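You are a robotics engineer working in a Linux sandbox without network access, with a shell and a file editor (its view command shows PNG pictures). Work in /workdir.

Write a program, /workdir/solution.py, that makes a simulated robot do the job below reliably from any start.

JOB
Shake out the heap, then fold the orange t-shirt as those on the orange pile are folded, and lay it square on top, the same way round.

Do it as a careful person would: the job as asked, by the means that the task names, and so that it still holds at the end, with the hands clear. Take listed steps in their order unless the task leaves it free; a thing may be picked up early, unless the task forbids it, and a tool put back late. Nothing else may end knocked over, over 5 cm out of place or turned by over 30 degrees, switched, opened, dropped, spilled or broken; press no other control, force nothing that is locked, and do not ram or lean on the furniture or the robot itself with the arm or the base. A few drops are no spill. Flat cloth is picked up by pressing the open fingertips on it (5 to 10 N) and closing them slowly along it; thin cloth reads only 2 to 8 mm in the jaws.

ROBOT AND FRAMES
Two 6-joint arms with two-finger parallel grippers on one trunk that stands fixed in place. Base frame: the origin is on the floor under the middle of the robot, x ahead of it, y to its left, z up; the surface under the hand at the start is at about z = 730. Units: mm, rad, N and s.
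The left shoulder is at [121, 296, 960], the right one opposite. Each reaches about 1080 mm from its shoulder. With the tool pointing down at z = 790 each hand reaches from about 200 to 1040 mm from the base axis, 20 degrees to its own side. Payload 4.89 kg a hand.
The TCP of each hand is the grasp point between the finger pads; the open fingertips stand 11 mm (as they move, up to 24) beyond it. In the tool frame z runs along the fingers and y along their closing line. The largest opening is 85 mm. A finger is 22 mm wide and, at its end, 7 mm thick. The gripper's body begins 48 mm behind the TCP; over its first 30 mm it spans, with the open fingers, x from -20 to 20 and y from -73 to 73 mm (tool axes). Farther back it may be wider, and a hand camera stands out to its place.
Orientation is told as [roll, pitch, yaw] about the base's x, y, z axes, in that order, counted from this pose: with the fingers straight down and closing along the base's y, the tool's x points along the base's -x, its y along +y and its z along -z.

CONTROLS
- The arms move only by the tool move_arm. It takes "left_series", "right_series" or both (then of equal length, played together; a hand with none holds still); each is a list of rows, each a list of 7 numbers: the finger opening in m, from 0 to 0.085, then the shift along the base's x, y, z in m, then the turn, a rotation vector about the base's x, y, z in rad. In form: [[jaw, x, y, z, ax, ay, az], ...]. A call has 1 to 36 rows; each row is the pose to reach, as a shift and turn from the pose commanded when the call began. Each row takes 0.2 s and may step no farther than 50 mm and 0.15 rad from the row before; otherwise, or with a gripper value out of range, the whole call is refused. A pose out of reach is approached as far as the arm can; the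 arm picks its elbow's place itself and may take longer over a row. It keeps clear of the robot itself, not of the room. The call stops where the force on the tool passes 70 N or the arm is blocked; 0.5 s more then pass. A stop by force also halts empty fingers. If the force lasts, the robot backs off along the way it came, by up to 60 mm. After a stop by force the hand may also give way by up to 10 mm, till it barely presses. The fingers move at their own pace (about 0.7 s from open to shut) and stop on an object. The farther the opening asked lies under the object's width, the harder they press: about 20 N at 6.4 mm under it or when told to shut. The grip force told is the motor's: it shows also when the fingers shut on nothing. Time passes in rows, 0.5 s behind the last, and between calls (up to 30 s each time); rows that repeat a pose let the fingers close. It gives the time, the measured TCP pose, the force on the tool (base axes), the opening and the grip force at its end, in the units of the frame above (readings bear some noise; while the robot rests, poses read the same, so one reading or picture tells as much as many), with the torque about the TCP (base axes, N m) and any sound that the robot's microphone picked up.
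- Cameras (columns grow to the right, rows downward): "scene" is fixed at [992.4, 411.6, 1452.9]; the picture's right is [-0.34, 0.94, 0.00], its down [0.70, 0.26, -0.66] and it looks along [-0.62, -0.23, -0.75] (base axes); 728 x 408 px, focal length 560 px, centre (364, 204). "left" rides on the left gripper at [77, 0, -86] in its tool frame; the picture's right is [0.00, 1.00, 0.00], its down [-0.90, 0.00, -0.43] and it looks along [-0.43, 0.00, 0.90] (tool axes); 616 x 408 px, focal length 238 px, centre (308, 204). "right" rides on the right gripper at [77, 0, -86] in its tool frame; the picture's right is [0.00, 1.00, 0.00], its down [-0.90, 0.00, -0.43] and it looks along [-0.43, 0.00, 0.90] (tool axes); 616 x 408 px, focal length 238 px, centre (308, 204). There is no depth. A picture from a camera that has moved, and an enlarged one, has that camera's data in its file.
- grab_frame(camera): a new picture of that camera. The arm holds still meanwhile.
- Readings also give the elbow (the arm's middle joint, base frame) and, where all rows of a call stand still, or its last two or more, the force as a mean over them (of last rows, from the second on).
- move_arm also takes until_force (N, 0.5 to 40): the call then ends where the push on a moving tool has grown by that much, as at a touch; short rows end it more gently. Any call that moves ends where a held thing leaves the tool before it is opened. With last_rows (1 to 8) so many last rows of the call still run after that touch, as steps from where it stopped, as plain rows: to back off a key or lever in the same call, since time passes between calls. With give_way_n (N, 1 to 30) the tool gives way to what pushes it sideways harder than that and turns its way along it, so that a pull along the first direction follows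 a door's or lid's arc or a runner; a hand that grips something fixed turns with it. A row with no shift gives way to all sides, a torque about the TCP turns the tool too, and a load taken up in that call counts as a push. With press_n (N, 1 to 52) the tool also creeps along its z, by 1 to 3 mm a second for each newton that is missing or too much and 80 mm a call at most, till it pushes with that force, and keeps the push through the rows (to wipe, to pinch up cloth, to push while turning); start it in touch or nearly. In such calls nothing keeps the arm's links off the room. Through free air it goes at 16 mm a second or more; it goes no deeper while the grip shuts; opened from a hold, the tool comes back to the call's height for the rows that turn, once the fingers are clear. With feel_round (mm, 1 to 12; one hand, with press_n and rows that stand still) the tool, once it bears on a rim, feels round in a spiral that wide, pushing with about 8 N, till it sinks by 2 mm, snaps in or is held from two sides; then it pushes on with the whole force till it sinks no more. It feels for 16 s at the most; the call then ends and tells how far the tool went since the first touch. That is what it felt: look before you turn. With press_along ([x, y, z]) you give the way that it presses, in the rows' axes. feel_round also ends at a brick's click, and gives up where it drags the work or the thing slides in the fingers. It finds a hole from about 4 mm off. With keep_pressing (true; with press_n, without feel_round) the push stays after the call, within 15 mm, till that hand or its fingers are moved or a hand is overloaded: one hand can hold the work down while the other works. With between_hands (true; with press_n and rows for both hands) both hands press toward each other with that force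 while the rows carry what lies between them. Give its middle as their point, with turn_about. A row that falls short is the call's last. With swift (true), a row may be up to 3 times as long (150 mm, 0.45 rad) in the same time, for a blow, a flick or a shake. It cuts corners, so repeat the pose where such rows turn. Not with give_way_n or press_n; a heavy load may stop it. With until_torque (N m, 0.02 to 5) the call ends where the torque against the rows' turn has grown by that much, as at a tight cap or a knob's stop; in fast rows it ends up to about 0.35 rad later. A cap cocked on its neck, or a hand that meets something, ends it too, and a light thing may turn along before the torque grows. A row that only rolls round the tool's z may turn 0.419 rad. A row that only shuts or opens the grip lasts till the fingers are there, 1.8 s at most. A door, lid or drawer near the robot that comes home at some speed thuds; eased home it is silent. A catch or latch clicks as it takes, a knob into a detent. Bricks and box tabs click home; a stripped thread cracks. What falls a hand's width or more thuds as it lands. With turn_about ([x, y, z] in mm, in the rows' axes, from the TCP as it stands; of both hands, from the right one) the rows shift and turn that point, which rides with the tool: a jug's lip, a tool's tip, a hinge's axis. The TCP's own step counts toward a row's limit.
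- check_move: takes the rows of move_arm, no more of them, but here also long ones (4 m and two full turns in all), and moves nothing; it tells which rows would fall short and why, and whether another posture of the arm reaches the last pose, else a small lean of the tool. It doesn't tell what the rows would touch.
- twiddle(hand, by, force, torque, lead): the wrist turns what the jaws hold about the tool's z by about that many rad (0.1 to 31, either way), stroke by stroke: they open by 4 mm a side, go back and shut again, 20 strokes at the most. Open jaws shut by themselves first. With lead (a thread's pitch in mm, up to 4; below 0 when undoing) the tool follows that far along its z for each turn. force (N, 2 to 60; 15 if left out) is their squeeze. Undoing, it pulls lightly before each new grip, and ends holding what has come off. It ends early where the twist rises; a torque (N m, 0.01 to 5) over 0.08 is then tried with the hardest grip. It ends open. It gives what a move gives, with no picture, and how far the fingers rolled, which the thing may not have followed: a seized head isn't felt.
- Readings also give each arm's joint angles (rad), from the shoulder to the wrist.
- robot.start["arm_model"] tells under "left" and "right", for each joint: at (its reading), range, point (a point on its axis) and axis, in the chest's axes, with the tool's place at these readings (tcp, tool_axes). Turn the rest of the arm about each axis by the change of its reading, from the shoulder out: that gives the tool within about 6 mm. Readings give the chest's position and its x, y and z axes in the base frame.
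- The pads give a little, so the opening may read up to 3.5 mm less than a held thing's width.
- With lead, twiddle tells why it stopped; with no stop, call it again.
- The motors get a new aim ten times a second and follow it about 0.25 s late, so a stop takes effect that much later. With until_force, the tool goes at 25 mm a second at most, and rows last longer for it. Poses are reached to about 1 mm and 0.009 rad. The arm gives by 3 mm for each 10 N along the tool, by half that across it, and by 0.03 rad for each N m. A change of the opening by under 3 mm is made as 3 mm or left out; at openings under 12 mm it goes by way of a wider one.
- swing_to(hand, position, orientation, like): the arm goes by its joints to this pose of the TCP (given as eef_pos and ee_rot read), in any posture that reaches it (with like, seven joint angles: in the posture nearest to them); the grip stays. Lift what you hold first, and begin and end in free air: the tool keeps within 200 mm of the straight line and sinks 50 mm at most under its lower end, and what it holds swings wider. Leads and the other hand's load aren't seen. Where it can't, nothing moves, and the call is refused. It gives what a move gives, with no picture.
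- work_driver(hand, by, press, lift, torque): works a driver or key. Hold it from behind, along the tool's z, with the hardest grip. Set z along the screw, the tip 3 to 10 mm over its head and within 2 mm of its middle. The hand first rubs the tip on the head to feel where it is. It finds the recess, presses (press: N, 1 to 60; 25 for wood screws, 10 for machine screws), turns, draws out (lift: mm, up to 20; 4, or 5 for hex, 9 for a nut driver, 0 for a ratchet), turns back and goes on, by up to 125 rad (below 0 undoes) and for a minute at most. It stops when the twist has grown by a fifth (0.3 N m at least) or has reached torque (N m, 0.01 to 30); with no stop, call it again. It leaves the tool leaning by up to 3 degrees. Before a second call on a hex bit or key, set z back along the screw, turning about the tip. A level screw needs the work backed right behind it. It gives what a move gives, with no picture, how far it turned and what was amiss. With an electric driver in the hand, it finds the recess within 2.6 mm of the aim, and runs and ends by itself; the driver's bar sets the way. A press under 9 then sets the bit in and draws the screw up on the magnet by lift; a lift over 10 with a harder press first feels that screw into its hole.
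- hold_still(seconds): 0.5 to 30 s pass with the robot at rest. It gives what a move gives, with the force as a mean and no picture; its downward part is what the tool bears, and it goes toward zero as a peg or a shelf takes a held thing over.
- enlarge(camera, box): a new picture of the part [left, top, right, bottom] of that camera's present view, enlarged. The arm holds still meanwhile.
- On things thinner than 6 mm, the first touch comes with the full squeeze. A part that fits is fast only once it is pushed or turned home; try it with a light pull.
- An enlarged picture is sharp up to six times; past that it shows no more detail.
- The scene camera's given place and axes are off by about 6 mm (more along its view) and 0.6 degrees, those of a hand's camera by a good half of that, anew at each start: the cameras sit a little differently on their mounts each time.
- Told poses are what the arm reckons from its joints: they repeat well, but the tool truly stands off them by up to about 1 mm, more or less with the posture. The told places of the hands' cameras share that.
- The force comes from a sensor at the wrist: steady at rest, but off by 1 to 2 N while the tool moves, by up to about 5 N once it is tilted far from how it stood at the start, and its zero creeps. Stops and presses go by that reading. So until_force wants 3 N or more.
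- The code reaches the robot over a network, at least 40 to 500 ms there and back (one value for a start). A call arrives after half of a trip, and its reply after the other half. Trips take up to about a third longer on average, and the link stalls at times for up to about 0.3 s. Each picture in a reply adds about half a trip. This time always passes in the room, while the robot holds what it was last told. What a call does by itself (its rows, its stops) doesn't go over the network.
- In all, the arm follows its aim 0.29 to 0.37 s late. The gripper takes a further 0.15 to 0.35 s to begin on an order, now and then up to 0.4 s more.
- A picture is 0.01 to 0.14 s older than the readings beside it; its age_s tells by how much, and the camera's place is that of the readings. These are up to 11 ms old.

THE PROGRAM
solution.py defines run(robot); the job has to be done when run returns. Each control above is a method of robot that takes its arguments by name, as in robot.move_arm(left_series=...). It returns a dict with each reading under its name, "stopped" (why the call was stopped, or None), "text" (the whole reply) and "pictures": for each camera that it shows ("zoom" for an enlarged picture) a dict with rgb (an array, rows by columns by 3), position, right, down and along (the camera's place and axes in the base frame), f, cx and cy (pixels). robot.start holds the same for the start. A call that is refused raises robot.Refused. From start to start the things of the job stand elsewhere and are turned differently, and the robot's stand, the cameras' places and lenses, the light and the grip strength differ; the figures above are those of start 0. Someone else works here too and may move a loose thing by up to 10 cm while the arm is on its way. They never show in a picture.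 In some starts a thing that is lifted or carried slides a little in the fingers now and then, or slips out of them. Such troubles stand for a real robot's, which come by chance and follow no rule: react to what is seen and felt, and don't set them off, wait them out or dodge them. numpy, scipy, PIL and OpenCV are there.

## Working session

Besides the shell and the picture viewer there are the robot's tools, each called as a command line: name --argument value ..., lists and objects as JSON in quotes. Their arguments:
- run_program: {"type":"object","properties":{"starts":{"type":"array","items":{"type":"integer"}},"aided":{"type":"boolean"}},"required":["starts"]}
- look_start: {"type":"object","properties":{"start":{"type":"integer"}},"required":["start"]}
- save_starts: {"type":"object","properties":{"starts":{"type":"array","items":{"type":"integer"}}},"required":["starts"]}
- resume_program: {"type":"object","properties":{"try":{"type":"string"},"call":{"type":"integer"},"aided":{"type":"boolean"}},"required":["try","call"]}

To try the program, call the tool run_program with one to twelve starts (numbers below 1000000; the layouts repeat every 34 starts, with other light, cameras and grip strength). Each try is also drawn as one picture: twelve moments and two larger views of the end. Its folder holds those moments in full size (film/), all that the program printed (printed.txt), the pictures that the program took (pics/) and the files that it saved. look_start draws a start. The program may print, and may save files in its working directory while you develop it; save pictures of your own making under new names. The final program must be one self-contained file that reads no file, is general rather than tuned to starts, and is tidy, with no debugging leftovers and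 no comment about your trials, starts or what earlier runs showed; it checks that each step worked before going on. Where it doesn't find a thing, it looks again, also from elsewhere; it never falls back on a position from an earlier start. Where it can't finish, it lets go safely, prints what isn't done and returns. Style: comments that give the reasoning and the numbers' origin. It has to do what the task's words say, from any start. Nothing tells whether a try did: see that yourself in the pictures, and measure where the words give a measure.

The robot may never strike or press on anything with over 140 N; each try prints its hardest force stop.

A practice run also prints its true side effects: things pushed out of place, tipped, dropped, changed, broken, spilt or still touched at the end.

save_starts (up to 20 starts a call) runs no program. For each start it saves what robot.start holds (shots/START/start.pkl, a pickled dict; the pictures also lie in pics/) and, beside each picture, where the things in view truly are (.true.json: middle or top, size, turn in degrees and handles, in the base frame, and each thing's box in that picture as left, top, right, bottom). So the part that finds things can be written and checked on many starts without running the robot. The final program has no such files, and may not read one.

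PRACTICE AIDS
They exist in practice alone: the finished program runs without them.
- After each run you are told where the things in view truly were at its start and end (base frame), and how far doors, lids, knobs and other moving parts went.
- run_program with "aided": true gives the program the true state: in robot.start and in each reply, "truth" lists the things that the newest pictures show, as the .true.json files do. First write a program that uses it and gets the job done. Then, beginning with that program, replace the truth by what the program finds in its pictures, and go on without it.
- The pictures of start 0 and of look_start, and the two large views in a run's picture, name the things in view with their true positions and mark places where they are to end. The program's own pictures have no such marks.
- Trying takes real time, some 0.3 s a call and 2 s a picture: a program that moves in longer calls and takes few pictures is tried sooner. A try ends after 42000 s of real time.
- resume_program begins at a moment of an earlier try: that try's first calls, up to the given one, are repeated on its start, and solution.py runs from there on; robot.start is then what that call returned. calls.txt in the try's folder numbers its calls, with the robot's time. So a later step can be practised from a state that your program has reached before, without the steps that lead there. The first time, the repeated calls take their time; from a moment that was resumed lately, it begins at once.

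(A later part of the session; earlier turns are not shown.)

View /workdir/runs/027_start436/film.png

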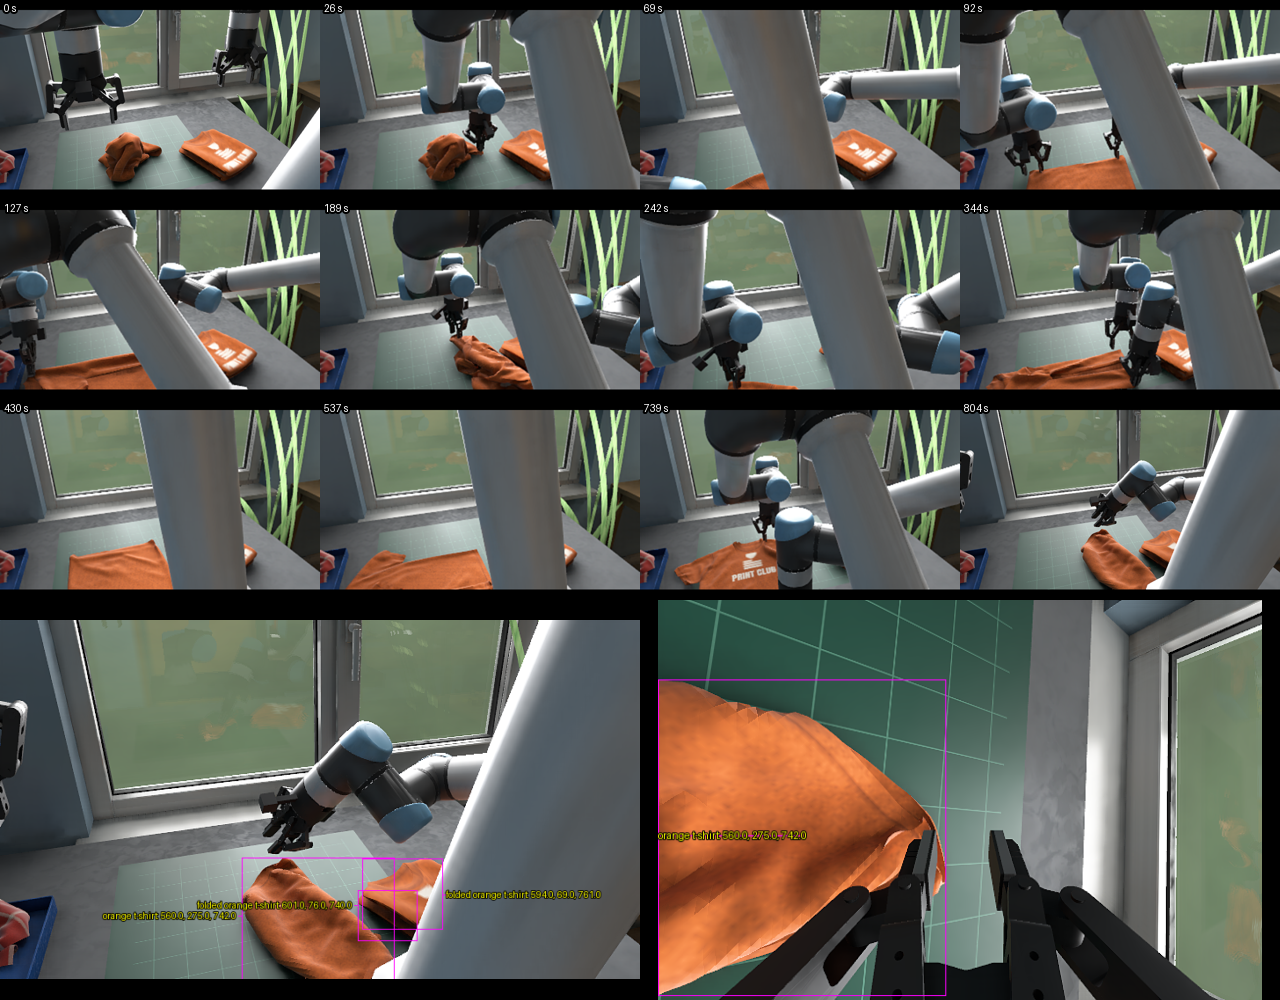

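```bash
cd /workdir; md5sum solution.py src_027/solution.py; wc -l solution.py src/*.py; ls runs | tail -15
```

```text
c4abde7d50b53db027a7a0ce8dd6e4e0  solution.py
c4abde7d50b53db027a7a0ce8dd6e4e0  src_027/solution.py
  1087 solution.py
    71 src/a_head.py
   291 src/b_arms.py
   192 src/c_sight.py
   608 src/d_job.py
  2249 total
026_start293
026_start296
027_start408
027_start412
027_start414
027_start419
027_start420
027_start422
027_start426
027_start427
027_start429
027_start433
027_start436
027_start439
syn
```

```bash
cd /workdir; cat src/d_job.py
```

```text
# ---------------------------------------------------------------- the job

# Where a hand is out of the other's way; the right one is also out of the view.
PARKED = {"left": Pose(above((420, 640), 350), tool(0.0), 40), "right": Pose(above((350, -320), 250), tool(0.5), 40)}
MODES = {}  # DEV


class Job:
    def __init__(self, robot):
        self.robot = robot
        self.hands = Hands(robot)
        self.camera_error = np.zeros(2)
        self.near = self.right = None  # the table's edges
        self.pile = None
        self.wall = None  # the y at which other things begin, left of the pile
        self.over_pile = False  # the shirt has been carried there
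        self.lays_left = 40  # shaking out takes 4 to 9, and may be needed again after a spoilt fold
        self.shots = 0  # DEV
        self.mode, self.forced = MODES.get(tuple(round(v) for v in robot.start["right_eef_pos"])), False  # DEV
  # DEV
    def force(self, mode):  # DEV
        if mode == self.mode:  # DEV
            self.forced = True  # DEV
            raise Setback("FORCED " + mode)  # DEV

    # ------------------------------------------------------------ looking

    def picture(self, xy, box, yaw=math.pi / 2, height=640):
        """An enlarged picture, straight down from the left hand's camera at that place."""
        rot = tool(yaw, -CAMERA_TILT)
        tip = above(xy, height) - rot.apply([-77, 0, 86 + TIP])
        self.hands.move(*self.hands.way_to({"left": Pose(tip, rot, 85), "right": PARKED["right"]}))
        reply = self.robot.enlarge(camera="left", box=box)
        picture = reply["pictures"]["zoom"]
        picture = dict(picture, position=np.array(picture["position"]) - [*self.camera_error, 0])
        self.hands.calls += 1  # DEV
        self.shots += 1  # DEV
        pickle.dump(dict(picture, truth=reply.get("truth")), open("p%02d.pkl" % self.shots, "wb"))  # DEV
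        log("picture", self.shots, [(x["own_corners"], x["neck"], x["lies_open"], x["top_z"]) for x in (reply.get("truth") or []) if x["name"] == "orange t-shirt"])  # DEV
        return picture

    def outlines(self, picture, height, without=None):
        """The patches of cloth over the table; the floor beyond its edges is nearly as orange."""
        rgb = colours(picture, height)
        eye, rise = picture["position"][:2], picture["position"][2] - TABLE_Z
        ground = eye + (GRID - eye) * rise / (rise - height)
        mask = is_orange(*rgb) & (ground[..., 0] > self.near + 2) & (ground[..., 1] > self.right + 2)
        if without is not None:
            mask &= ~without
        return [Outline(patch, rgb) for patch in patches(mask)]

    def align_camera(self):
        """The camera sits a little off on its mount. Turned half round, it errs by as much the other way."""
        place = np.array([460.0, 380.0])  # near the shoulder, where the hand can turn at that height
        cell = np.round((place - GRID[0, 0]) / CELL).astype(int)
        window = np.s_[cell[0] - 56:cell[0] + 200, cell[1] - 50:cell[1] + 50]  # what the fingers hide in neither view
        turned, usual = (np.log(colours(self.picture(place, WIDE_BOX, yaw), 0)[1][window] + 10)
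                         for yaw in (-math.pi / 2, math.pi / 2))
        shift, match = cv2.phaseCorrelate(turned, usual, cv2.createHanningWindow(usual.shape[::-1], cv2.CV_64F))
        if match > 0.1 and math.hypot(*shift) * CELL < 50:
            self.camera_error = np.array(shift[::-1]) * CELL / 2
        log("camera error", self.camera_error, 100 * match)  # DEV

    def survey(self):
        self.align_camera()
        for y in (260, 60, 460, 160):
            picture = self.picture((600, y), WIDE_BOX)
            self.near = self.near or table_edge(picture, 0, (600, y - 100))
            self.right = table_edge(picture, 1, (600, y)) or GRID[0, 0, 1]
            found = self.near and self.find_pile(picture, 40)
            self.pile = found and self.measure_pile(found)
            if self.pile:
                break
        else:
            raise Setback("the pile of folded shirts was not found")
        self.feel_pile()
        log("survey", self.near, self.right, self.pile, self.pile.left_edge())  # DEV

    def find_pile(self, picture, height):
        """Folded shirts make a well filled rectangle with the print nearer to the fold than to the collar."""
        for outline in self.outlines(picture, height):
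            if outline.face_up:
                print_middle = outline.print.mean(0)
                middle, axis, length, width, filled = outline.box(unit(outline.points.mean(0) - print_middle))
                log("pile?", middle, axis, length, width, 100 * filled, print_middle, len(outline.print) * 4)  # DEV
                if filled > 0.82 and 200 < length < 270 and 160 < width < 230:
                    return Pile(middle, axis, length, width, height, print_middle)
        return None

    def measure_pile(self, guess):
        return self.find_pile(self.pile_picture(guess), guess.height)

    def pile_picture(self, pile):
        return self.picture(pile.middle, CLOSE_BOX, height=540)

    def feel_pile(self):
        """The pile's height, by a touch: there is no depth in the pictures."""
        start = Pose(above(self.pile.middle, 125), tool(math.pi / 2), 0)
        self.hands.move(*self.hands.way_to({"left": start}))
        self.hands.move({"left": Pose(above(self.pile.middle, 10))}, pace=12, until_force=3.5)
        height = self.hands.pose["left"].tip[2] - TABLE_Z
        self.hands.move({"left": start._replace(jaw=40)})
        self.pile = self.pile._replace(height=height)

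    def look(self, height=5.0):
        """The shirt's outline in the lane left of the pile, true for an edge at that height."""
        for shift in (0, -200, 220):
            picture = self.picture((self.near + 330, self.pile.left_edge() + 385 + shift), WIDE_BOX)
            if self.pile_has_moved(picture):
                self.pile = self.measure_pile(self.pile) or self.pile
                picture = self.picture((self.near + 330, self.pile.left_edge() + 385 + shift), WIDE_BOX)
            self.wall = self.wall or self.find_wall(picture)
            found = self.outlines(picture, height, self.pile.hides(picture, height, 6))
            if found and found[0].area > 6000:
                log("look: area", found[0].area, "print", len(found[0].print) * 4, "wall", self.wall)  # DEV
                return found[0]
        raise Setback("the shirt was not found on the table")

    def pile_has_moved(self, picture):
        """Whether anything but plain cloth shows where the pile's top was, outside its print."""
        rgb = colours(picture, self.pile.height)
        plain = self.pile._replace(height=0).hides(picture, 0, -14) & (distance(GRID, self.pile.print_middle) > 75)
        return (plain & (rgb.sum(0) > 0) & ~is_orange(*rgb)).sum() * CELL ** 2 > 1200

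    def find_wall(self, picture):
        """Where the lane ends on the left: at what is much darker than the table, or blue."""
        r, g, b = rgb = colours(picture, 0)
        edge = self.pile.left_edge()
        searched = (abs(GRID[..., 0] - picture["position"][0]) < 250) & (GRID[..., 1] > edge + 400) & (rgb.sum(0) > 0)
        grey = np.median(rgb.max(0)[searched])
        thing = searched & ((rgb.max(0) < 0.3 * grey) & ~is_orange(r, g, b) | (b > 1.5 * r) & (b > 1.2 * g))
        return GRID[ndimage.binary_opening(thing, iterations=4)][:, 1].min(initial=edge + 520)

    # ------------------------------------------------------------ shaking out

    def shake_out(self, last):
        """Goes on till the shirt lies flat with the print up; gives the spots and grips for its first fold.

        last tells how it lies: in a "heap", "folded", or laid by "one" hand, by its "top", by "two" or by the "hem".
        """
        streak = 0  # lays by two hands since it last hung from one
        while self.lays_left:
            self.lays_left -= 1
            shirt = self.look()
            hem = last in ("two", "hem") and shirt.hem()
            flat = hem and shirt.laid_flat(*hem)
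            try:
                crease = flat and shirt.face_up and self.find_crease(shirt, hem[0], *flat)
                if crease:
                    return crease
                if hem:
                    last = self.lay_with_hem_in_sight(shirt, *hem, last, flat, streak)
                else:
                    last = self.lay_in_search_of_hem(shirt, last, streak)
            except Setback as setback:
                print("While shaking out:", setback)
                log("SETBACK", setback)  # DEV
                last = "one" if self.put_down() else "heap"
            streak = streak + 1 if last in ("two", "hem") else 0
        raise Setback("the shirt could not be laid flat")

    def lay_in_search_of_hem(self, shirt, last, streak):
        tips = self.two_corners(shirt, last, streak)
        if tips is not None and self.lay_by_corners(shirt, tips):
            return "two"
        if last == "folded":
            # Its collar lies to the left. At the other end, the folds would pass for the hem's corners.
            self.lay_by_one(shirt, self.pile.middle)
            return "top"
        self.lay_by_one(shirt, self.one_hand_way()[1] if last in ("one", "top") else shirt.points.mean(0))
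        return "one"

    def lay_with_hem_in_sight(self, shirt, corners, up, last, flat, streak):
        hem_middle = np.mean(corners, 0)
        if streak < 8:
            # Laid by its sleeves, the shirt has its shoulders hanging over the print: no telling which side is up.
            if (flat or last == "two") and self.lay_by_hem(corners, up, bool(flat) and not shirt.face_up):
                return "hem"
            # The body is a tube. Pinched beside its seams, it stays rolled round till it hangs from a sleeve again.
            sleeves = [shirt.extreme(side * across(up) + 0.4 * up) for side in (1, -1)]
            depth = (np.mean(sleeves, 0) - hem_middle) @ up
            if distance(*sleeves) > SHIRT_WIDTH + 20 and self.lay_by_corners(shirt, sleeves, depth + 10):
                return "two"
            sleeve = shirt.sleeve_on_top(hem_middle, up)
            log("SLEEVE", sleeve, 1000 * shirt.dark)  # DEV
            if sleeve is not None and self.lay_by_spot(sleeve, across(up), 26, 10):  # narrow: only the upper layers
                return "one"
        self.lay_by_one(shirt, hem_middle)
        return "top"

    @staticmethod
    def two_corners(shirt, last, streak):
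        """The two corners to take next, or None."""
        if last == "one":
            # Only corners are more than 440 mm apart: both sleeves, or a sleeve and the far hem corner.
            tips = shirt.ends()
            return tips if distance(*tips) > 440 else None
        if last != "two" or streak > 2:
            return None
        # Laid by a sleeve and a hem corner, the other sleeve lies farthest, on the side of that hem corner.
        held = [shirt.extreme(side * LEFT - 0.6 * AHEAD) for side in (1, -1)]
        offsets = shirt.rim - np.mean(held, 0)
        far = shirt.rim[np.argmax(offsets[:, 0] + 0.25 * abs(offsets[:, 1]))]
        other = max(held, key=lambda tip: distance(tip, far))
        return [far, other] if shirt.is_corner(far) and distance(far, other) > 290 else None

    def lay_by_one(self, shirt, point):
        """Lays the shirt out long by the tip that lies farthest from point."""
        rim = shirt.rim[distance(shirt.rim, point).argsort()[::-1]]
        while len(rim):
            outward = shirt.outward(rim[0])
            if self.lay_by_spot(self.pile.beside(rim[0] - 10 * outward), outward):
                return
            rim = rim[distance(rim, rim[0]) > 60]
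        raise Setback("the shirt lies out of reach")

    def lay_by_spot(self, spot, closing, jaw=40.0, thickness=4.0):
        """Lifts the shirt there with the left hand, shakes it and lays it out long; False if out of reach."""
        grips = choose_grips({"left": spot}, {"left": heading(closing)})
        if grips:
            log("ONE", spot)  # DEV
            self.hands.pinch({"left": spot}, grips, jaw, thickness)
            self.lay_long("left")
        return bool(grips)

    def one_hand_way(self):
        """A diagonal of the lane: from before the pile's left edge to where only the left hand reaches."""
        start = np.array([max(self.near + 90, 330), self.pile.left_edge() + 20])
        return start, start + (390, 380)

    def lay_long(self, hand):
        start, end = self.one_hand_way()
        if hand == "right":
            end = start + (470, 100)
        now = self.hands.pose[hand]
        arm = Arm(hand, now.tip, now.rot)
        yaw = min((heading(end - start) + side * math.pi / 2 for side in (-1, 1)),
                  key=lambda option: abs(arm.heading + arm.roll - option))

        def at(height):
            return {hand: Pose(above(start, height), tool(yaw))}

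        # 620 mm lifts the longest diagonal (510) clear of the table, and of the pile.
        half = self.hands.way_to(at(620))[-2][hand]
        self.hands.carry({hand: Pose(now.tip + 60 * UP), "pace": 35},
                         {hand: half._replace(tip=above(half.tip, 420))}, at(620),
                         *shakes(at, 620, 130, 2), {}, at(525), {hand: Pose(above(end, 14)), "pace": 70}, pace=90)
        self.hands.let_go()

    def take_two(self, spots, closings, jaw=40.0):
        """Pinches both spots, the left hand the one more to the left; gives their Span, or None if out of reach."""
        order = sorted(range(2), key=lambda k: 0.3 * spots[k][0] - spots[k][1])
        for order in (order, order[::-1]):
            places = {hand: self.pile.beside(spots[k]) for hand, k in zip(HANDS, order)}
            turn = wrap(math.pi / 2 - heading(places["left"] - places["right"]))
            headings = {hand: closings[k] for hand, k in zip(HANDS, order)}
            # Where a lay ends near the robot, the left arm heads up to 1.65 rad, and its wrist must not run out.
            grips = abs(turn) < 2.0 and choose_grips(places, headings, turn, least_yaw=-1.2)
            if grips:
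                self.hands.pinch(places, grips, jaw)
                return Span(self.hands, grips)
        return None

    def draw_down(self, span, end, way, hang, drag, shake_steps=()):
        """Lays what hangs from the span, moving along way (+-AHEAD); the part that lies is dragged smooth."""
        start = end - way * (hang + drag)
        lean = -0.45 * way  # the fingers trail, so that the pinched edge falls forward
        self.hands.carry(*shake_steps, span.at(start, hang + 40), {}, {}, pace=85)
        self.hands.carry(span.at(start + 10 * way, hang), span.at(end - (0.6 * drag + 25) * way, 45, lean=lean),
                         dict(span.at(end, 13, lean=lean), pace=30), pace=55)
        self.hands.let_go(way)

    def lay_by_corners(self, shirt, tips, hang=0.0):
        """Hangs the shirt between two tips, drawn taut, shakes it and lays it down toward the robot."""
< truncated lines 275-358 >
... along that line and lays it on its face, collar to the left; gives the way it was drawn."""
        log("CREASE", spots, grips)  # DEV
        self.hands.pinch(spots, grips, 40)
        span = Span(self.hands, grips)
        span.gap += 8  # a slack line would hang in swags, which lie down as pleats
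        way = AHEAD if axis[0] < 0 else -AHEAD  # where the print faces after the turn
        edge = self.pile.left_edge()
        # The hem comes to lie up to 36 mm beyond its hand, and wants 40 more to be pinched beside the pile. The left
        # hand keeps 30 mm from what ends the lane; drawn away from the robot, it passes high over that and needs less.
        hem_hand = edge + np.clip(self.wall - edge - 416, 54 if way[0] > 0 else 34, 76)
        # Drawn away from the robot, it must start at x = 270 or more: nearer, the left elbow crowds the right wrist.
        end = np.array([np.clip(self.near + 405, 660, 700) if way[0] > 0 else 460, hem_hand + span.gap / 2])
        hang = SLEEVE_REACH + self.fold_width() / 2
        middle = np.array([np.clip(end[0] - way[0] * hang, 430, 660), end[1]])
        self.draw_down(span, end, way, hang - 5, 70, span.hoist(middle, hang + 70, 150) + shakes(
            lambda height: span.at(middle, height), hang + 70, 70, 1))
        return way

    def fold_second_side(self, way):
        """Folds the free side over by its sleeve and its hem corner, until nothing lies outside the fold line."""
        for attempt in range(3):
            shirt = self.look()
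            ys = np.arange(shirt.rim[:, 1].min() + 50, shirt.rim[:, 1].max() - 60, 10)
            crease = np.array([shirt.edge_at(np.array([0.0, y]), way) for y in ys])
            if len(crease) < 25 or shirt.face_up:
                raise Setback("the shirt does not lie flat on its face")
            line = np.polyfit(ys, crease[:, 0], 1)
            up = unit([line[0], 1])
            free = across(up) * way[0]
            origin = np.array([np.polyval(line, ys[0]), ys[0]])
            along, side = (shirt.rim - origin) @ up, (shirt.rim - origin) @ free
            length, along = np.ptp(along), along - along.min()
            fold = self.fold_width()
            log("side: length", length, "crease", side.min(), np.std(crease[:, 0] - np.polyval(line, ys)), "out hem", (side - fold)[along < 120].max(), "out sleeve", (side - fold)[along > 200].max())  # DEV
            if side.min() < -15 or length < SHIRT_LENGTH - 12:
                raise Setback("the first fold is not straight")
            if side[along < 120].max() > (SHIRT_WIDTH + fold) / 2 + 30:
                raise Setback("front and back have come apart at the hem")
            spots, ends = {}, {}
            for hand, part, lead, inset in (("right", along < 120, -1.0, 9 * up - 6 * free),
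                                            ("left", along > 200, 0.0, -12 * up - 12 * free)):
                if (side - fold)[part].max() > 16:
                    k = np.argmax(np.where(part & (side - fold > 12), side + lead * along, -np.inf))
                    spots[hand] = shirt.edge_at(shirt.rim[k] + inset, free) - 9 * free
                    ends[hand] = spots[hand] - 2 * free * max((spots[hand] - origin) @ free - fold - 4, 12)
            if not spots:
                return shirt
            grips = attempt < 2 and choose_grips(spots, dict.fromkeys(spots, heading(free)))
            if not grips:
                break
            log("SIDE", spots, ends)  # DEV
            self.hands.pinch(spots, grips, 36)
            self.hands.carry(*self.arch(spots, ends, 12, 0.42), {}, pace=32)
            self.hands.let_go(0.5 * -free)
        raise Setback("the second side stays unfolded")

    @staticmethod
    def arch(starts, ends, landing, rise):
        """Steps of a fold. Under a roof of up to 45 degrees the cloth hangs plumb and doesn't pull on what lies."""
        return [{hand: Pose(above(start + share * (ends[hand] - start),
                                  4 + share * (landing - 4) + lift * rise * distance(start, ends[hand])))
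                 for hand, start in starts.items()}
                for share, lift in ((0.1, 0.3), (0.4, 0.93), (0.6, 0.93), (0.9, 0.3), (1, 0))]

    @staticmethod
    def end_spots(shirt, middle, up, depth, inset):
        """Spots at both corners of the end that up points away from, the far one first."""
        along, side = (shirt.points - middle) @ up, (shirt.points - middle) @ across(up)
        sides = np.percentile(side[abs(along - along.min() - 30) < 18], (1, 99)) + (inset, -inset)
        return [shirt.edge_at(middle + offset * across(up), -up) + depth * up for offset in sides]

    def fold_in_half(self, strip):
        """Folds the hem up to the collar."""
        middle, up, length, width, filled = strip.box(LEFT)
        # The outer finger stands 8 mm beside the hem and keeps 18 mm, its own thickness and some, from the pile's
        # outline. Where that room lacks, it stands on the hem instead. What is to spare first goes to rolling the
        # hand, so that this finger reaches the table and takes the lowest layer too, then to a second try's wider jaws.
        spare = min(self.pile.gap_to(corner) for corner in self.end_spots(strip, middle, up, 0, 15)) - 26
        depth = 12 + max(-spare, 0)
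        scoop = np.clip(spare / self.pile.height, 0, 0.2)
        spots = dict(zip(HANDS, self.end_spots(strip, middle, up, depth, 15)))
        grips = choose_grips(spots, dict.fromkeys(HANDS, heading(up)), slew=0.4, scoop=scoop)
        log("HALF", length, width, filled, "room", spare + 26, spots, grips)  # DEV
        if not grips:
            raise Setback("the hem lies out of reach")
        self.hands.pinch(spots, grips, 40, 10, widen=np.clip(spare - scoop * self.pile.height, 0, 10))
        self.force("hem")  # DEV
        # The inner finger takes the cloth 20 mm farther in and draws the strip back by as much. The pack
        # is made 16 mm shorter than the pile: it gains as much as its fold rounds out and when it is lifted.
        travel = 2 * (length - depth - 20 - (self.pile.length - 16))
        starts = {hand: self.hands.pose[hand].tip[:2] for hand in HANDS}
        # Where the right hand would not reach the collar, the strip is first drawn toward it.
        pull = 0
        while pull < 300 and distance(starts["right"] + (travel - pull) * up, BASE["right"][:2]) >= 1030:
            pull += 10
        steps = self.arch({hand: start - pull * up for hand, start in starts.items()},
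                          {hand: start + (travel - pull) * up for hand, start in starts.items()}, 24, 0.42)
        if pull:
            # Dragged from 160 mm up, the strip doesn't rub on the pile; its sag (a catenary) takes up 76 mm.
            steps[:1] = [{hand: Pose(above(start + shift * up, height)) for hand, start in starts.items()}
                         for shift, height in ((max(18 - pull, 0), 60), (76 - pull, 160))]
        steps[0] = {hand: pose._replace(rot=tool(*grips[hand][:2])) for hand, pose in steps[0].items()}  # unrolled
        log("travel", travel, "pull", pull)  # DEV
        self.hands.carry(*steps, {}, pace=38)
        self.hands.let_go(0.5 * up)

    # ------------------------------------------------------------ stacking

    def stack(self):
        """Lifts the pack by both corners of its fold and draws it onto the pile from the collar's end."""
        self.pile = self.measure_pile(self.pile) or self.pile
        pack = self.look(14)
        pile = self.pile
        middle, up, length, width, filled = pack.box(LEFT)
        log("PACK", length, width, filled)  # DEV
        if abs(length - pile.length) > 24 or width > pile.width + 14 or filled < 0.85:
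            raise Setback("the pack is not square")
        # The pinch must take all eight layers, to hold the flaps in. So the hands are rolled: one finger
        # stands on the table outside the fold, the other on the pack, 18 mm higher.
        spots = self.end_spots(pack, middle, up, 12, 23)
        turn = wrap(heading(pile.axis) - heading(-up))
        spots = dict(zip(HANDS, spots if turn > 0 else spots[::-1]))
        grips = choose_grips(spots, dict.fromkeys(HANDS, heading(up)), turn, 0.2, scoop=0.35)
        if not grips:
            raise Setback("the pack lies out of reach")
        log("pack spots", spots, grips)  # DEV
        self.hands.pinch(spots, grips, 52, 12)
        self.over_pile = True
        span = Span(self.hands, grips)
        span.gap += 5
        angle = heading(across(pile.axis) * np.sign(pile.axis[0]))
        hang = length + 14

        def at(along, height):
            return span.at(pile.middle + along * pile.axis, pile.height + height, angle, 0.4 * pile.axis)

        # The collar first hangs behind the pile's edge and is drawn up over it, so that it can't curl under.
        beyond, end = pile.length / 2 + 30, 32 - pile.length / 2
        steps = span.hoist(pile.middle + beyond * pile.axis, pile.height + hang + 35, hang + 25, angle)
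        self.hands.carry(*steps[:-1], at(beyond, hang + 35), {}, {}, pace=40)
        pickle.dump(self.robot.grab_frame(camera="scene")["pictures"]["scene"], open("hang%02d.pkl" % self.shots, "wb"))  # DEV
        self.hands.calls += 1  # DEV
        self.hands.carry(at(beyond, hang - 18), at(beyond - 50, hang - 25), at(end + 70, 110), at(end + 20, 35),
                         dict(at(end, 16), pace=15), {}, pace=30)
        self.hands.let_go(-pile.axis, 44, 16)  # the fold swells to 30 mm, and the fingers must not drag it

    def pat_down(self):
        """Two light touches with the open hand settle the loose collar end; 4 N leave no dent."""
        pile = self.pile

        def at(along, height):
            tip = above(pile.middle + along * pile.axis, pile.height + height)
            return {"left": Pose(tip, tool(heading(pile.axis)), 80)}

        with suppress(Setback):  # what counts is the picture that follows
            self.hands.move(*self.hands.way_to({**at(50, 90), "right": PARKED["right"]}), at(50, 42))
            for along, onward in ((50, [at(50, 42), at(15, 42)]), (15, [at(15, 60)])):
                self.hands.move(at(along, -8), pace=8, until_force=4)
                self.hands.move(*onward)

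    def check_stack(self):
        """Raises Setback unless the shirt keeps within the pile's outline, its print where the pile's was."""
        pile = self.pile
        found = self.outlines(self.pile_picture(pile), pile.height + 12)
        if not found or not found[0].face_up:
            raise Setback("no print shows on the pile")
        shirt, frame = found[0], np.array([pile.axis, across(pile.axis)])
        rim = (shirt.rim - pile.middle) @ frame.T
        overhang = np.array([rim.max(0), -rim.min(0)]) - np.array([pile.length, pile.width]) / 2
        shift = frame @ (shirt.print.mean(0) - pile.print_middle)
        sides = rim[abs(rim[:, 0]) < pile.length / 2 - 30, 1]
        bulge = max((side.max() - np.median(side) for side in (sides[sides > 0], -sides[sides < 0]) if len(side)),
                    default=math.inf)
        log("FINAL overhang far, left, near, right", overhang.ravel(), "print shift", shift, "bulge", bulge, len(found[0].print) * 4)  # DEV
        self.views()  # DEV
        # The job allows 25 mm in size and edges and 15 mm for what sticks out. The pile's outline lacks 4 mm all
        # round (its lower edges) and hides as much of a flap. An edge that falls short shows only by the print,
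        # which a new pack's round fold shifts by 16 mm toward the collar.
        if overhang.sum(0).max() > 27 or overhang.max() > 22 or any(abs(shift - (16, 0)) > (18, 22)) or bulge > 12:
            raise Setback("the shirt does not lie square on the pile")

    def views(self):  # DEV
        views = [self.robot.grab_frame(camera="scene")["pictures"]["scene"]["rgb"]]  # DEV
        self.hands.calls += 1  # DEV
        for yaw, xy in ((-math.pi / 2 + 0.1, (30, 270)), (math.pi, (290, 0))):  # DEV
            try:  # DEV
                rot = tool(yaw + math.pi, 0.25) if False else tool(math.atan2(-xy[1], -xy[0]) + math.pi, 0.0)  # DEV
                rot = tool(math.atan2(-xy[1], -xy[0]), 0.2)  # DEV
                tip = above(self.pile.middle + xy, 330) - rot.apply([-77, 0, 86 + TIP])  # DEV
                if Arm("left", tip, rot).room > 0 and abs(Arm("left", tip, rot).roll) < 2.9:  # DEV
                    self.hands.move(*self.hands.way_to({"left": Pose(tip, rot, 85)}))  # DEV
                    views.append(self.robot.enlarge(camera="left", box=[158, 60, 458, 259])["pictures"]["zoom"]["rgb"])  # DEV
                    self.hands.calls += 1  # DEV
            except Setback:  # DEV
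                pass  # DEV
        pickle.dump(views, open("views%02d.pkl" % self.shots, "wb"))  # DEV
  # DEV
    def start_over(self):
        """Brings the shirt of a spoilt fold back to the lane, from the hands or from the pile; tells how it lies."""
        pile, over_pile, self.over_pile = self.pile, self.over_pile, False
        if self.put_down():
            return "one"
        # A shoulder holds front and back together, so it comes first. Lifted by its chest, the body may roll round.
        for along, side in ((75, 50), (-30, 0)) if over_pile else ():
            spot = pile.middle + along * pile.axis + side * across(pile.axis)
            try:
                if self.lay_by_spot(spot, pile.axis, 40, pile.height + 20):
                    return "top"
            except Setback:
                if self.put_down():
                    return "one"
        return "folded"

    def do(self, rounds):
        self.survey()
        last = "heap"
        for rounds_left in reversed(range(rounds)):
            try:
                crease = self.shake_out(last)
                if self.forced:  # DEV
                    return print("RECOVERED from", self.mode)  # DEV
                way = self.fold_first_side(*crease)
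                strip = self.fold_second_side(way)
                self.force("strip")  # DEV
                self.fold_in_half(strip)
                self.force("pack")  # DEV
                self.stack()
                self.pat_down()
                self.check_stack()
                self.force("stack")  # DEV
                return
            except Setback as setback:
                log("ROUND", setback)  # DEV
                if not rounds_left or self.lays_left < 6:
                    raise
                print("Starting over:", setback)
                last = self.start_over()


def run(robot):
    job = Job(robot)
    try:
        job.do(rounds=4)
        print("Done: the shirt lies folded on the pile.")
    except (Setback, robot.Refused) as setback:
        log("SETBACK", traceback.format_exc())  # DEV
        with suppress(robot.Refused):
            job.put_down()
        print("Not done: the shirt is not folded neatly on the pile, because", setback)
    except Exception:  # DEV
        log(traceback.format_exc())  # DEV
```

```bash
cd /workdir; sed -n 270,362p src/d_job.py; cat src/b_arms.py
```

```text
                         dict(span.at(end, 13, lean=lean), pace=30), pace=55)
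        self.hands.let_go(way)

    def lay_by_corners(self, shirt, tips, hang=0.0):
        """Hangs the shirt between two tips, drawn taut, shakes it and lays it down toward the robot."""
        outwards = [shirt.outward(tip) for tip in tips]
        log("TWO", tips[0], tips[1])  # DEV
        span = self.take_two([tip - 10 * out for tip, out in zip(tips, outwards)], [heading(out) for out in outwards])
        if span is None:
            return False
        hang = max(hang, 335)  # from the line of the sleeve tips down to the hem
        middle = np.array([640.0, self.pile.left_edge() + 225])
        span.gap -= 15
        self.hands.carry(*span.hoist(middle, hang + 50, 150), {}, pace=90)
        left, right = (self.hands.pose[hand].tip for hand in HANDS)
        self.hands.carry({"right": Pose(right - [0, max(560 - span.gap, 10), 0])}, pace=10, until_force=3.5)
        span.gap = distance(left, self.hands.pose["right"].tip) - 16
        middle[1] = min(middle[1], self.wall - 40 - span.gap / 2)
        log("taut", span.gap)  # DEV
        end = np.array([max(self.near + 70, 345), middle[1]])
        self.draw_down(span, end, -AHEAD, hang, 40, [span.at(middle, hang + 50)] + shakes(
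            lambda height: span.at(middle, height), hang + 50, 120, 2))
        return True

    def lay_by_hem(self, corners, up, turn_over):
        """Hangs the shirt from its hem and lays it flat.

        Pinched along the hem, the cloth leaves the fingers sideways and lies down as it was. To be turned
        over it must leave them straight down, so it is then pinched across the hem.
        """
        along = unit(corners[1] - corners[0])
        inset, closing = (15, up) if turn_over else (9, along)
        log("HEM", turn_over)  # DEV
        spots = [corners[0] + inset * along + 8 * up, corners[1] - inset * along + 8 * up]
        span = self.take_two(spots, [heading(closing)] * 2, 38)
        if span is None:
            return False
        # What was on top faces the way that up points, as turned with the span; drawn away from it, it stays on top.
        facing = direction(heading(up) + math.pi / 2 - span.angle)[0] * (-1 if turn_over else 1)
        edge = self.pile.left_edge()
        if facing < 0:
            way, end = AHEAD, np.array([max(self.near + 25, 295) + SHIRT_LENGTH, edge + 205])
        else:
            way, end = -AHEAD, np.array([max(self.near + 70, 380), edge + 230])
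        hang = SHIRT_LENGTH - 5
        middle = np.array([np.clip(end[0] - way[0] * hang, 430, 660), end[1]])
        span.gap = min(span.gap + 6, SHIRT_WIDTH)
        self.draw_down(span, end, way, hang, 35, span.hoist(middle, hang + 60, 200) + shakes(
            lambda height: span.at(middle, height), hang + 60, 110, 2))
        return True

    def put_down(self):
        """After a setback: lays what is still held out in the lane and frees the hands; tells if there was any."""
        holding = [hand for hand in HANDS if self.hands.holds(hand)][:1]
        idle = [hand for hand in HANDS if hand not in holding]
        try:
            self.hands.move({hand: Pose(jaw=40) for hand in idle}, {}, {},
                            {hand: Pose(above(pose.tip, max(pose.tip[2] - TABLE_Z, 110)))
                             for hand, pose in self.hands.pose.items()})
            if holding:
                self.hands.move(*self.hands.way_to({hand: PARKED[hand] for hand in idle}))
                self.lay_long(holding[0])
        except Setback:
            with suppress(Setback):
                self.hands.let_go()
            return False
        return bool(holding)

    # ------------------------------------------------------------ folding

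    def fold_width(self):
        """The folds open a little while the pack hangs, by 10 mm where it is held and 25 mm at its ends."""
        return self.pile.width - 16

    def find_crease(self, shirt, corners, collar, axis):
        """Spots and grips at both ends of the fold line on the table's right, and the axis; None if out of reach."""
        half = self.fold_width() / 2
        inner, outer = sorted(corners, key=lambda corner: -corner[1])
        along, side = unit(outer - inner), across(axis) * -np.sign(across(axis)[1])
        up = across(along) * np.sign(across(along) @ axis)
        # At the hem, front and back are not sewn together and may end 10 mm apart: the pinch has to take both.
        spots = {"left": shirt.edge_at(collar + half * side, axis) - 13 * axis,
                 "right": shirt.edge_at((inner + outer) / 2 + half * along, -up) + 22 * up}
        turn = wrap(math.pi / 2 - heading(spots["left"] - spots["right"]))
        grips = abs(axis[0]) > 0.8 and choose_grips(spots, {"left": heading(side), "right": heading(along)}, turn, 0.4)
        return (spots, grips, axis) if grips else None

    def fold_first_side(self, spots, grips, axis):
        """Lifts the shirt along that line and lays it on its face, collar to the left; gives the way it was drawn."""
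        log("CREASE", spots, grips)  # DEV
        self.hands.pinch(spots, grips, 40)
        span = Span(self.hands, grips)
        span.gap += 8  # a slack line would hang in swags, which lie down as pleats
# ---------------------------------------------------------------- the arms' shape

# A pose is that of the shut fingertips, which stand TIP beyond the TCP; None means "as before".
Pose = namedtuple("Pose", "tip rot jaw", defaults=(None, None, None))
TIP = 24.0
BASE = {"left": np.array([60.0, 420.0, 960.0]), "right": np.array([60.0, -420.0, 960.0])}


def tool(yaw, tilt=0.0, roll=0.0):
    """A hand that points down. Tilted, both fingertips stay level; rolled, one stands lower than the other."""
    return Rotation.from_euler("xyz", [roll, -tilt, yaw])


def leant(rot, lean):
    """rot with the fingers swung toward the level vector lean, by its length in rad."""
    return Rotation.from_rotvec([lean[1], -lean[0], 0.0]) * rot


class Arm:
    """An arm as capsules, elbow up; the lengths are those of robot.start["arm_model"].

    The hands work as little as 140 mm apart, and the robot's own check lets grippers meet.
    """
    RADII = np.array([60, 60, 50, 55, 38, 40, 40, 40, 40, 20, 12, 20.0])
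    GAPS = np.array([40, 40, 40, 48, 40, 40, 12, 12, 12, 12, 12, 12.0])  # the robot wants more room round its links

    def __init__(self, hand, tip, rot):
        ahead, closing, back = rot.as_matrix().T
        side = 1 if hand == "left" else -1
        shoulder = BASE[hand]
        wrist = tip + (242 + TIP) * back
        radius = max(distance(wrist[:2], shoulder[:2]), 135.0)
        self.heading = heading(wrist - shoulder) + side * math.asin(134 / radius)
        forward = np.array([*direction(self.heading), 0.0])
        inward = side * np.array([forward[1], -forward[0], 0.0])
        offset = unit(np.cross(side * inward, back))
        self.roll = math.atan2(offset @ closing, -offset @ ahead)  # the last joint, which stops at +-3.05
        knuckle = wrist + 100 * offset
        level, rise = (knuckle - shoulder) @ forward, knuckle[2] - shoulder[2]
        span = math.hypot(level, rise)
        pitch = math.atan2(rise, level) + math.acos(min(1.0, (425 ** 2 + span ** 2 - 392 ** 2) / (2 * 425 * span)))
        elbow = shoulder + 425 * (math.cos(pitch) * forward + math.sin(pitch) * UP)
        camera = tip - 77 * ahead + (86 + TIP) * back
        self.links = np.array([
            (shoulder - 100 * UP, shoulder + 20 * UP), (shoulder + 38 * inward, shoulder + 158 * inward),
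            (shoulder + 138 * inward, elbow + 138 * inward), (elbow + 27 * inward, elbow + 147 * inward),
            (elbow + 7 * inward, knuckle - 127 * inward), (knuckle - 147 * inward, knuckle - 7 * inward),
            (knuckle + 10 * offset, knuckle - 110 * offset), (wrist + 20 * back, wrist - 100 * back),
            (wrist - 100 * back, tip + 124 * back), (tip + 99 * back - 35 * closing, tip + 99 * back + 35 * closing),
            (tip + 74 * back, tip + 14 * back), (camera, camera)])
        # Under 0, the arm is stretched out, or its wrist is too near its own base or its stop.
        self.room = min(795 - span, radius - 195, self.gaps(self, slice(3))[:, 5:].min() - 45,
                        150 * (2.92 - abs(self.roll)))

    def gaps(self, other, links=slice(None)):
        mine = self.links[links]
        points = mine[:, :1] + np.linspace(0, 1, 10)[:, None] * (mine[:, 1:] - mine[:, :1])
        along = other.links[:, 1] - other.links[:, 0]
        apart = points[:, :, None] - other.links[:, 0]
        share = np.clip((apart * along).sum(-1) / np.maximum((along * along).sum(-1), 1e-9), 0, 1)
        nearest = np.linalg.norm(apart - share[..., None] * along, axis=-1).min(1)
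        return nearest - self.RADII[links, None] - self.RADII

    def clearance(self, other):
        return (self.gaps(other) - np.maximum.outer(self.GAPS, self.GAPS)).min()


def eased(poses, leans, margin):
    """Leans (hand -> level vector, starting from those given) that leave both arms margin to spare at their poses."""
    def arm(hand, lean):
        return Arm(hand, poses[hand].tip, leant(poses[hand].rot, lean))

    def strain(arms):
        return -sum(min(0.0, room - margin) for room in (
            arms["left"].room, arms["right"].room, arms["left"].clearance(arms["right"])))

    arms = {hand: arm(hand, leans.get(hand, (0, 0))) for hand in HANDS}
    least = strain(arms)
    while least > 0:
        trials = [(hand, lean + 0.08 * step) for hand, lean in leans.items() for step in (AHEAD, -AHEAD, LEFT, -LEFT)]
        trials = [(hand, lean, {**arms, hand: arm(hand, lean)}) for hand, lean in trials if np.linalg.norm(lean) < 1.2]
        strains = [strain(trial[2]) for trial in trials]
        if not trials or min(strains) > max(least - 1, 0):
            break
        hand, lean, arms = trials[int(np.argmin(strains))]
        leans, least = {**leans, hand: lean}, min(strains)
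    return leans


def choose_grips(spots, closings, turn=0.0, slew=0.6, scoop=0.0, least_yaw=-math.inf):
    """For each hand the (yaw, tilt, roll) that pinches most nearly upright and along the heading asked.

    The wrist must be left room to turn on by turn, to no less than least_yaw; scoop points the fingers toward that
    heading by so many rad. Gives None if the spots can't be reached together.
    """
    usable = {}
    for hand, spot in spots.items():
        options = sorted(
            (2 * abs(off) + 2.5 * tilt ** 2 + 0.5 * abs(tilt) + 0.05 * abs(yaw), (yaw, tilt, -side * scoop))
            for off in np.arange(-slew, slew + 0.01, 0.2) for tilt in np.arange(-0.7, 0.71, 0.1)
            for side in (1, -1) for yaw in [wrap(closings[hand] + off + side * math.pi / 2)])
        usable[hand] = []
        for cost, grip in options:
            arm = Arm(hand, above(spot, 0), tool(*grip))
            turned = arm.roll + turn
            if arm.room > -5 and max(abs(arm.roll), abs(turned)) < 2.5 and arm.heading + turned > least_yaw:
                usable[hand].append((cost, grip, arm))
            if len(usable[hand]) >= (30 if len(spots) > 1 else 1):
                break
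    if len(spots) == 1:
        return {hand: found[0][1] for hand, found in usable.items() if found} or None
    pairs = sorted(((a, b) for a in usable["left"] for b in usable["right"]), key=lambda ab: ab[0][0] + ab[1][0])
    return next(({"left": a[1], "right": b[1]} for a, b in pairs if a[2].clearance(b[2]) > 3), None)


# ---------------------------------------------------------------- moving

def between(start, end, count):
    """count even steps from one set of poses (hand -> Pose) to another."""
    turns = {hand: (end[hand].rot * start[hand].rot.inv()).as_rotvec() for hand in end}
    return [{hand: Pose(start[hand].tip + share * (end[hand].tip - start[hand].tip),
                        Rotation.from_rotvec(share * turns[hand]) * start[hand].rot,
                        start[hand].jaw + share * (end[hand].jaw - start[hand].jaw)) for hand in end}
            for share in np.arange(1, count + 1) / count]


def rows_needed(start, end, pace, turn):
    return max(1, *(math.ceil(max(distance(end[hand].tip, start[hand].tip) / pace,
                                  (end[hand].rot * start[hand].rot.inv()).magnitude() / turn) - 1e-6) for hand in end))


class Hands:
    """Moves the hands through poses in the base frame, and remembers what they were last told."""

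    def __init__(self, robot):
        self.robot = robot
        self.reply = robot.start
        self.pose = {hand: self.measured(hand, min(85.0, self.reply[hand + "_opening"])) for hand in HANDS}
        self.calls = 0  # DEV

    def measured(self, hand, jaw):
        rot = Rotation.from_euler("xyz", self.reply[hand + "_ee_rot"])
        return Pose(np.array(self.reply[hand + "_eef_pos"]) - TIP * rot.apply(UP), rot, jaw)

    def holds(self, hand):
        """Two layers of the shirt read 1.5 mm in the shut jaws, empty jaws 0."""
        return self.pose[hand].jaw < 1 and self.reply[hand + "_opening"] > 0.6

    def play(self, rows, **options):
        """Sends rows (each hand -> Pose) as they are; tells whether the arms could follow them to the end."""
        def tcp(pose):
            return pose.tip + TIP * pose.rot.apply(UP)

        for first in range(0, len(rows), 36):
            chunk = rows[first:first + 36]
            series = {hand + "_series": [
                [float(v) for v in (row[hand].jaw / 1000, *(tcp(row[hand]) - tcp(self.pose[hand])) / 1000,
                                    *(row[hand].rot * self.pose[hand].rot.inv()).as_rotvec())]
                for row in chunk] for hand in chunk[0]}
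            t, c = time.time(), self.reply["clock"]  # DEV
            self.reply = self.robot.move_arm(**series, **options)
            by_feel = "press_n" in options or "until_force" in options
            short = False
            for hand, aim in chunk[-1].items():
                got = self.measured(hand, aim.jaw)
                miss = distance(got.tip, aim.tip)
                self.pose[hand] = got if by_feel or self.reply["stopped"] or miss > 8 else aim
                short |= miss > 25
                if miss > 8 and not by_feel:  # DEV
                    log("   SHORT", hand, aim.tip, got.tip, self.reply["text"][-300:].replace("\n", "; "))  # DEV
            self.calls += 1  # DEV
            log("  call", self.calls, "t=%.1f dt=%.1f real %.0f" % (self.reply["clock"], self.reply["clock"] - c, time.time() - t), (self.reply["stopped"] or "")[:90], *["%s %s o=%.1f" % (h[0], self.measured(h, 0).tip.round().tolist(), self.reply[h + "_opening"]) for h in chunk[0]], *[np.array(self.reply[h + "_contact_force"]) for h in chunk[0] if by_feel])  # DEV
            if self.reply["stopped"] and not by_feel:
                raise Setback(self.reply["stopped"])
            if short and not by_feel:
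                return False
        return True

    def move(self, *steps, pace=45.0, **options):
        """Goes straight from step to step (hand -> Pose, and maybe "pace" in mm a row of 0.2 s).

        An empty step holds still for a row. The robot ends a call at a row that it can't reach; the rest of the
        way is then taken with more room to spare.
        """
        hands = [hand for hand in HANDS if any(hand in step for step in steps)]
        swift = max(step.get("pace", pace) for step in steps) > 45
        stride, turn = (140, 0.4) if swift else (46, 0.145)  # a row's limits, a little under those of move_arm
        path = [{hand: self.pose[hand] for hand in hands}]
        for step in steps:
            last = path[-1]
            aim = {hand: Pose(*(old if new is None else new for new, old in zip(step.get(hand, Pose()), last[hand])))
                   for hand in hands}
            path += between(last, aim, rows_needed(last, aim, step.get("pace", pace), 0.85 * turn))
        path = path[1:]
        for margin in (0, 20, 40):
            if self.play(self.leaning(path, stride, turn, margin), **(dict(options, swift=True) if swift else options)):
                return
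            path = path[np.argmin([sum(distance(row[hand].tip, self.pose[hand].tip) for hand in row) for row in path]):]
        raise Setback("an arm fell short of its aim")

    def leaning(self, path, stride, turn, margin):
        """The path with the hands leant where reach or the other arm asks for it.

        Wide open fingers near the table are left as they are, since they have to stay level.
        """
        rows, leans, before = [], {}, {hand: self.pose[hand] for hand in path[0]}
        for row in path:
            if any(distance(pose.tip, before[hand].tip) > 0.1 for hand, pose in row.items()):
                free = {hand: 0.8 * leans.get(hand, np.zeros(2)) for hand, pose in row.items()
                        if pose.jaw <= 30 or pose.tip[2] > TABLE_Z + 45}
                leans = eased({**self.pose, **row}, free, margin)
            row = {hand: pose._replace(rot=leant(pose.rot, leans.get(hand, (0, 0)))) for hand, pose in row.items()}
            rows += between(before, row, rows_needed(before, row, stride, turn))
            before = row
        return rows

    def way_to(self, aims):
        """Steps that take empty hands up and over to aims, turning by the side where the wrist has no stop."""
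        half = {}
        for hand, aim in aims.items():
            now = self.pose[hand]
            start, end = Arm(hand, now.tip, now.rot), Arm(hand, aim.tip, aim.rot)
            tip = (now.tip + aim.tip) / 2
            half[hand] = Pose(above(tip, max(tip[2] - TABLE_Z, 150)),  # the bottles stand up to 115 high
                              tool((start.heading + start.roll + end.heading + end.roll) / 2))
        rise = {hand: Pose(above(pose.tip, 120)) for hand, pose in self.pose.items() if pose.tip[2] < TABLE_Z + 100}
        return [dict(step, pace=125) for step in (rise, half, aims) if step]

    def pinch(self, spots, grips, jaw=40.0, thickness=4.0, widen=10.0):
        """Presses the open fingers on the cloth at spots (hand -> xy) and shuts them; three tries, each wider."""
        def over(hands, height, jaw):
            # Shutting lengthens the fingers, so the open ones touch 13 mm lower, along the tool's own axis.
            return {hand: Pose(above(spots[hand], thickness + 11 * abs(math.sin(grips[hand][1])))
                               + height * tool(*grips[hand]).apply(UP), tool(*grips[hand]), jaw) for hand in hands}

        self.move(*self.way_to(over(spots, 115, jaw)), over(spots, 30, jaw), over(spots, 6, jaw), pace=100)
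        empty = list(spots)
        for attempt in range(3):
            if attempt:
                jaw += widen
                self.move(over(empty, 14, 0), over(empty, 14, jaw), over(empty, 6, jaw))
            self.play([{hand: self.pose[hand]._replace(jaw=opening) for hand in empty}
                       for opening in [jaw] * 4 + [0.0]], press_n=7)
            empty = [hand for hand in empty if not self.holds(hand)]
            if not empty:
                return
        raise Setback("the fingers shut on nothing")

    def carry(self, *steps, **options):
        """Moves as move does, and makes sure that no hand has lost its cloth on the way."""
        holding = [hand for hand in HANDS if self.holds(hand)]
        self.move(*steps, **options)
        if not all(self.holds(hand) for hand in holding):
            raise Setback("the shirt slipped out of the fingers")

    def let_go(self, onward=np.zeros(2), jaw=30, rise=4):
        """Opens the shut hands and draws them on and up, so that they comb the pinched edge flat."""
        shut = {hand: pose for hand, pose in self.pose.items() if pose.jaw < 1}
        if shut:
            self.move({hand: Pose(jaw=jaw) for hand in shut},
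                      {hand: Pose(pose.tip + [*(30 * onward), rise]) for hand, pose in shut.items()},
                      {hand: Pose(pose.tip + [*(50 * onward), 55]) for hand, pose in shut.items()}, pace=30)


class Span:
    """Both hands on a level line, holding cloth; it is moved and turned about its middle as one."""

    def __init__(self, hands, grips):
        left, right = (hands.pose[hand].tip[:2] for hand in HANDS)
        self.middle, self.gap, self.angle = (left + right) / 2, distance(left, right), heading(left - right)
        self.yaws = {hand: grips[hand][0] for hand in HANDS}

    def at(self, middle, height, angle=math.pi / 2, lean=(0, 0)):
        """angle is the heading from the right hand to the left one."""
        turn = wrap(angle - self.angle)
        return {hand: Pose(above(middle + side * self.gap / 2 * direction(angle), height),
                           leant(tool(self.yaws[hand] + turn), lean)) for hand, side in zip(HANDS, (1, -1))}

    def hoist(self, middle, height, clear, angle=math.pi / 2):
        """Steps from where it was pinched to that place; it starts to turn at the height clear."""
        turn = wrap(angle - self.angle)
        return [self.at(self.middle, 40, self.angle), self.at(self.middle, clear, self.angle)] + [
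            self.at(self.middle + share * (middle - self.middle), clear + min(1, 1.5 * share) * (height - clear),
                    self.angle + share * turn) for share in (0.25, 0.5, 0.75, 1)]


def shakes(pose_at, height, drop, count):
    """Steps that jerk a hanging cloth down and up; pose_at gives the hands' poses for a height."""
    return [{}] + [dict(pose_at(height - dip), pace=140) for dip in (drop, 0)] * count + [{}]
```

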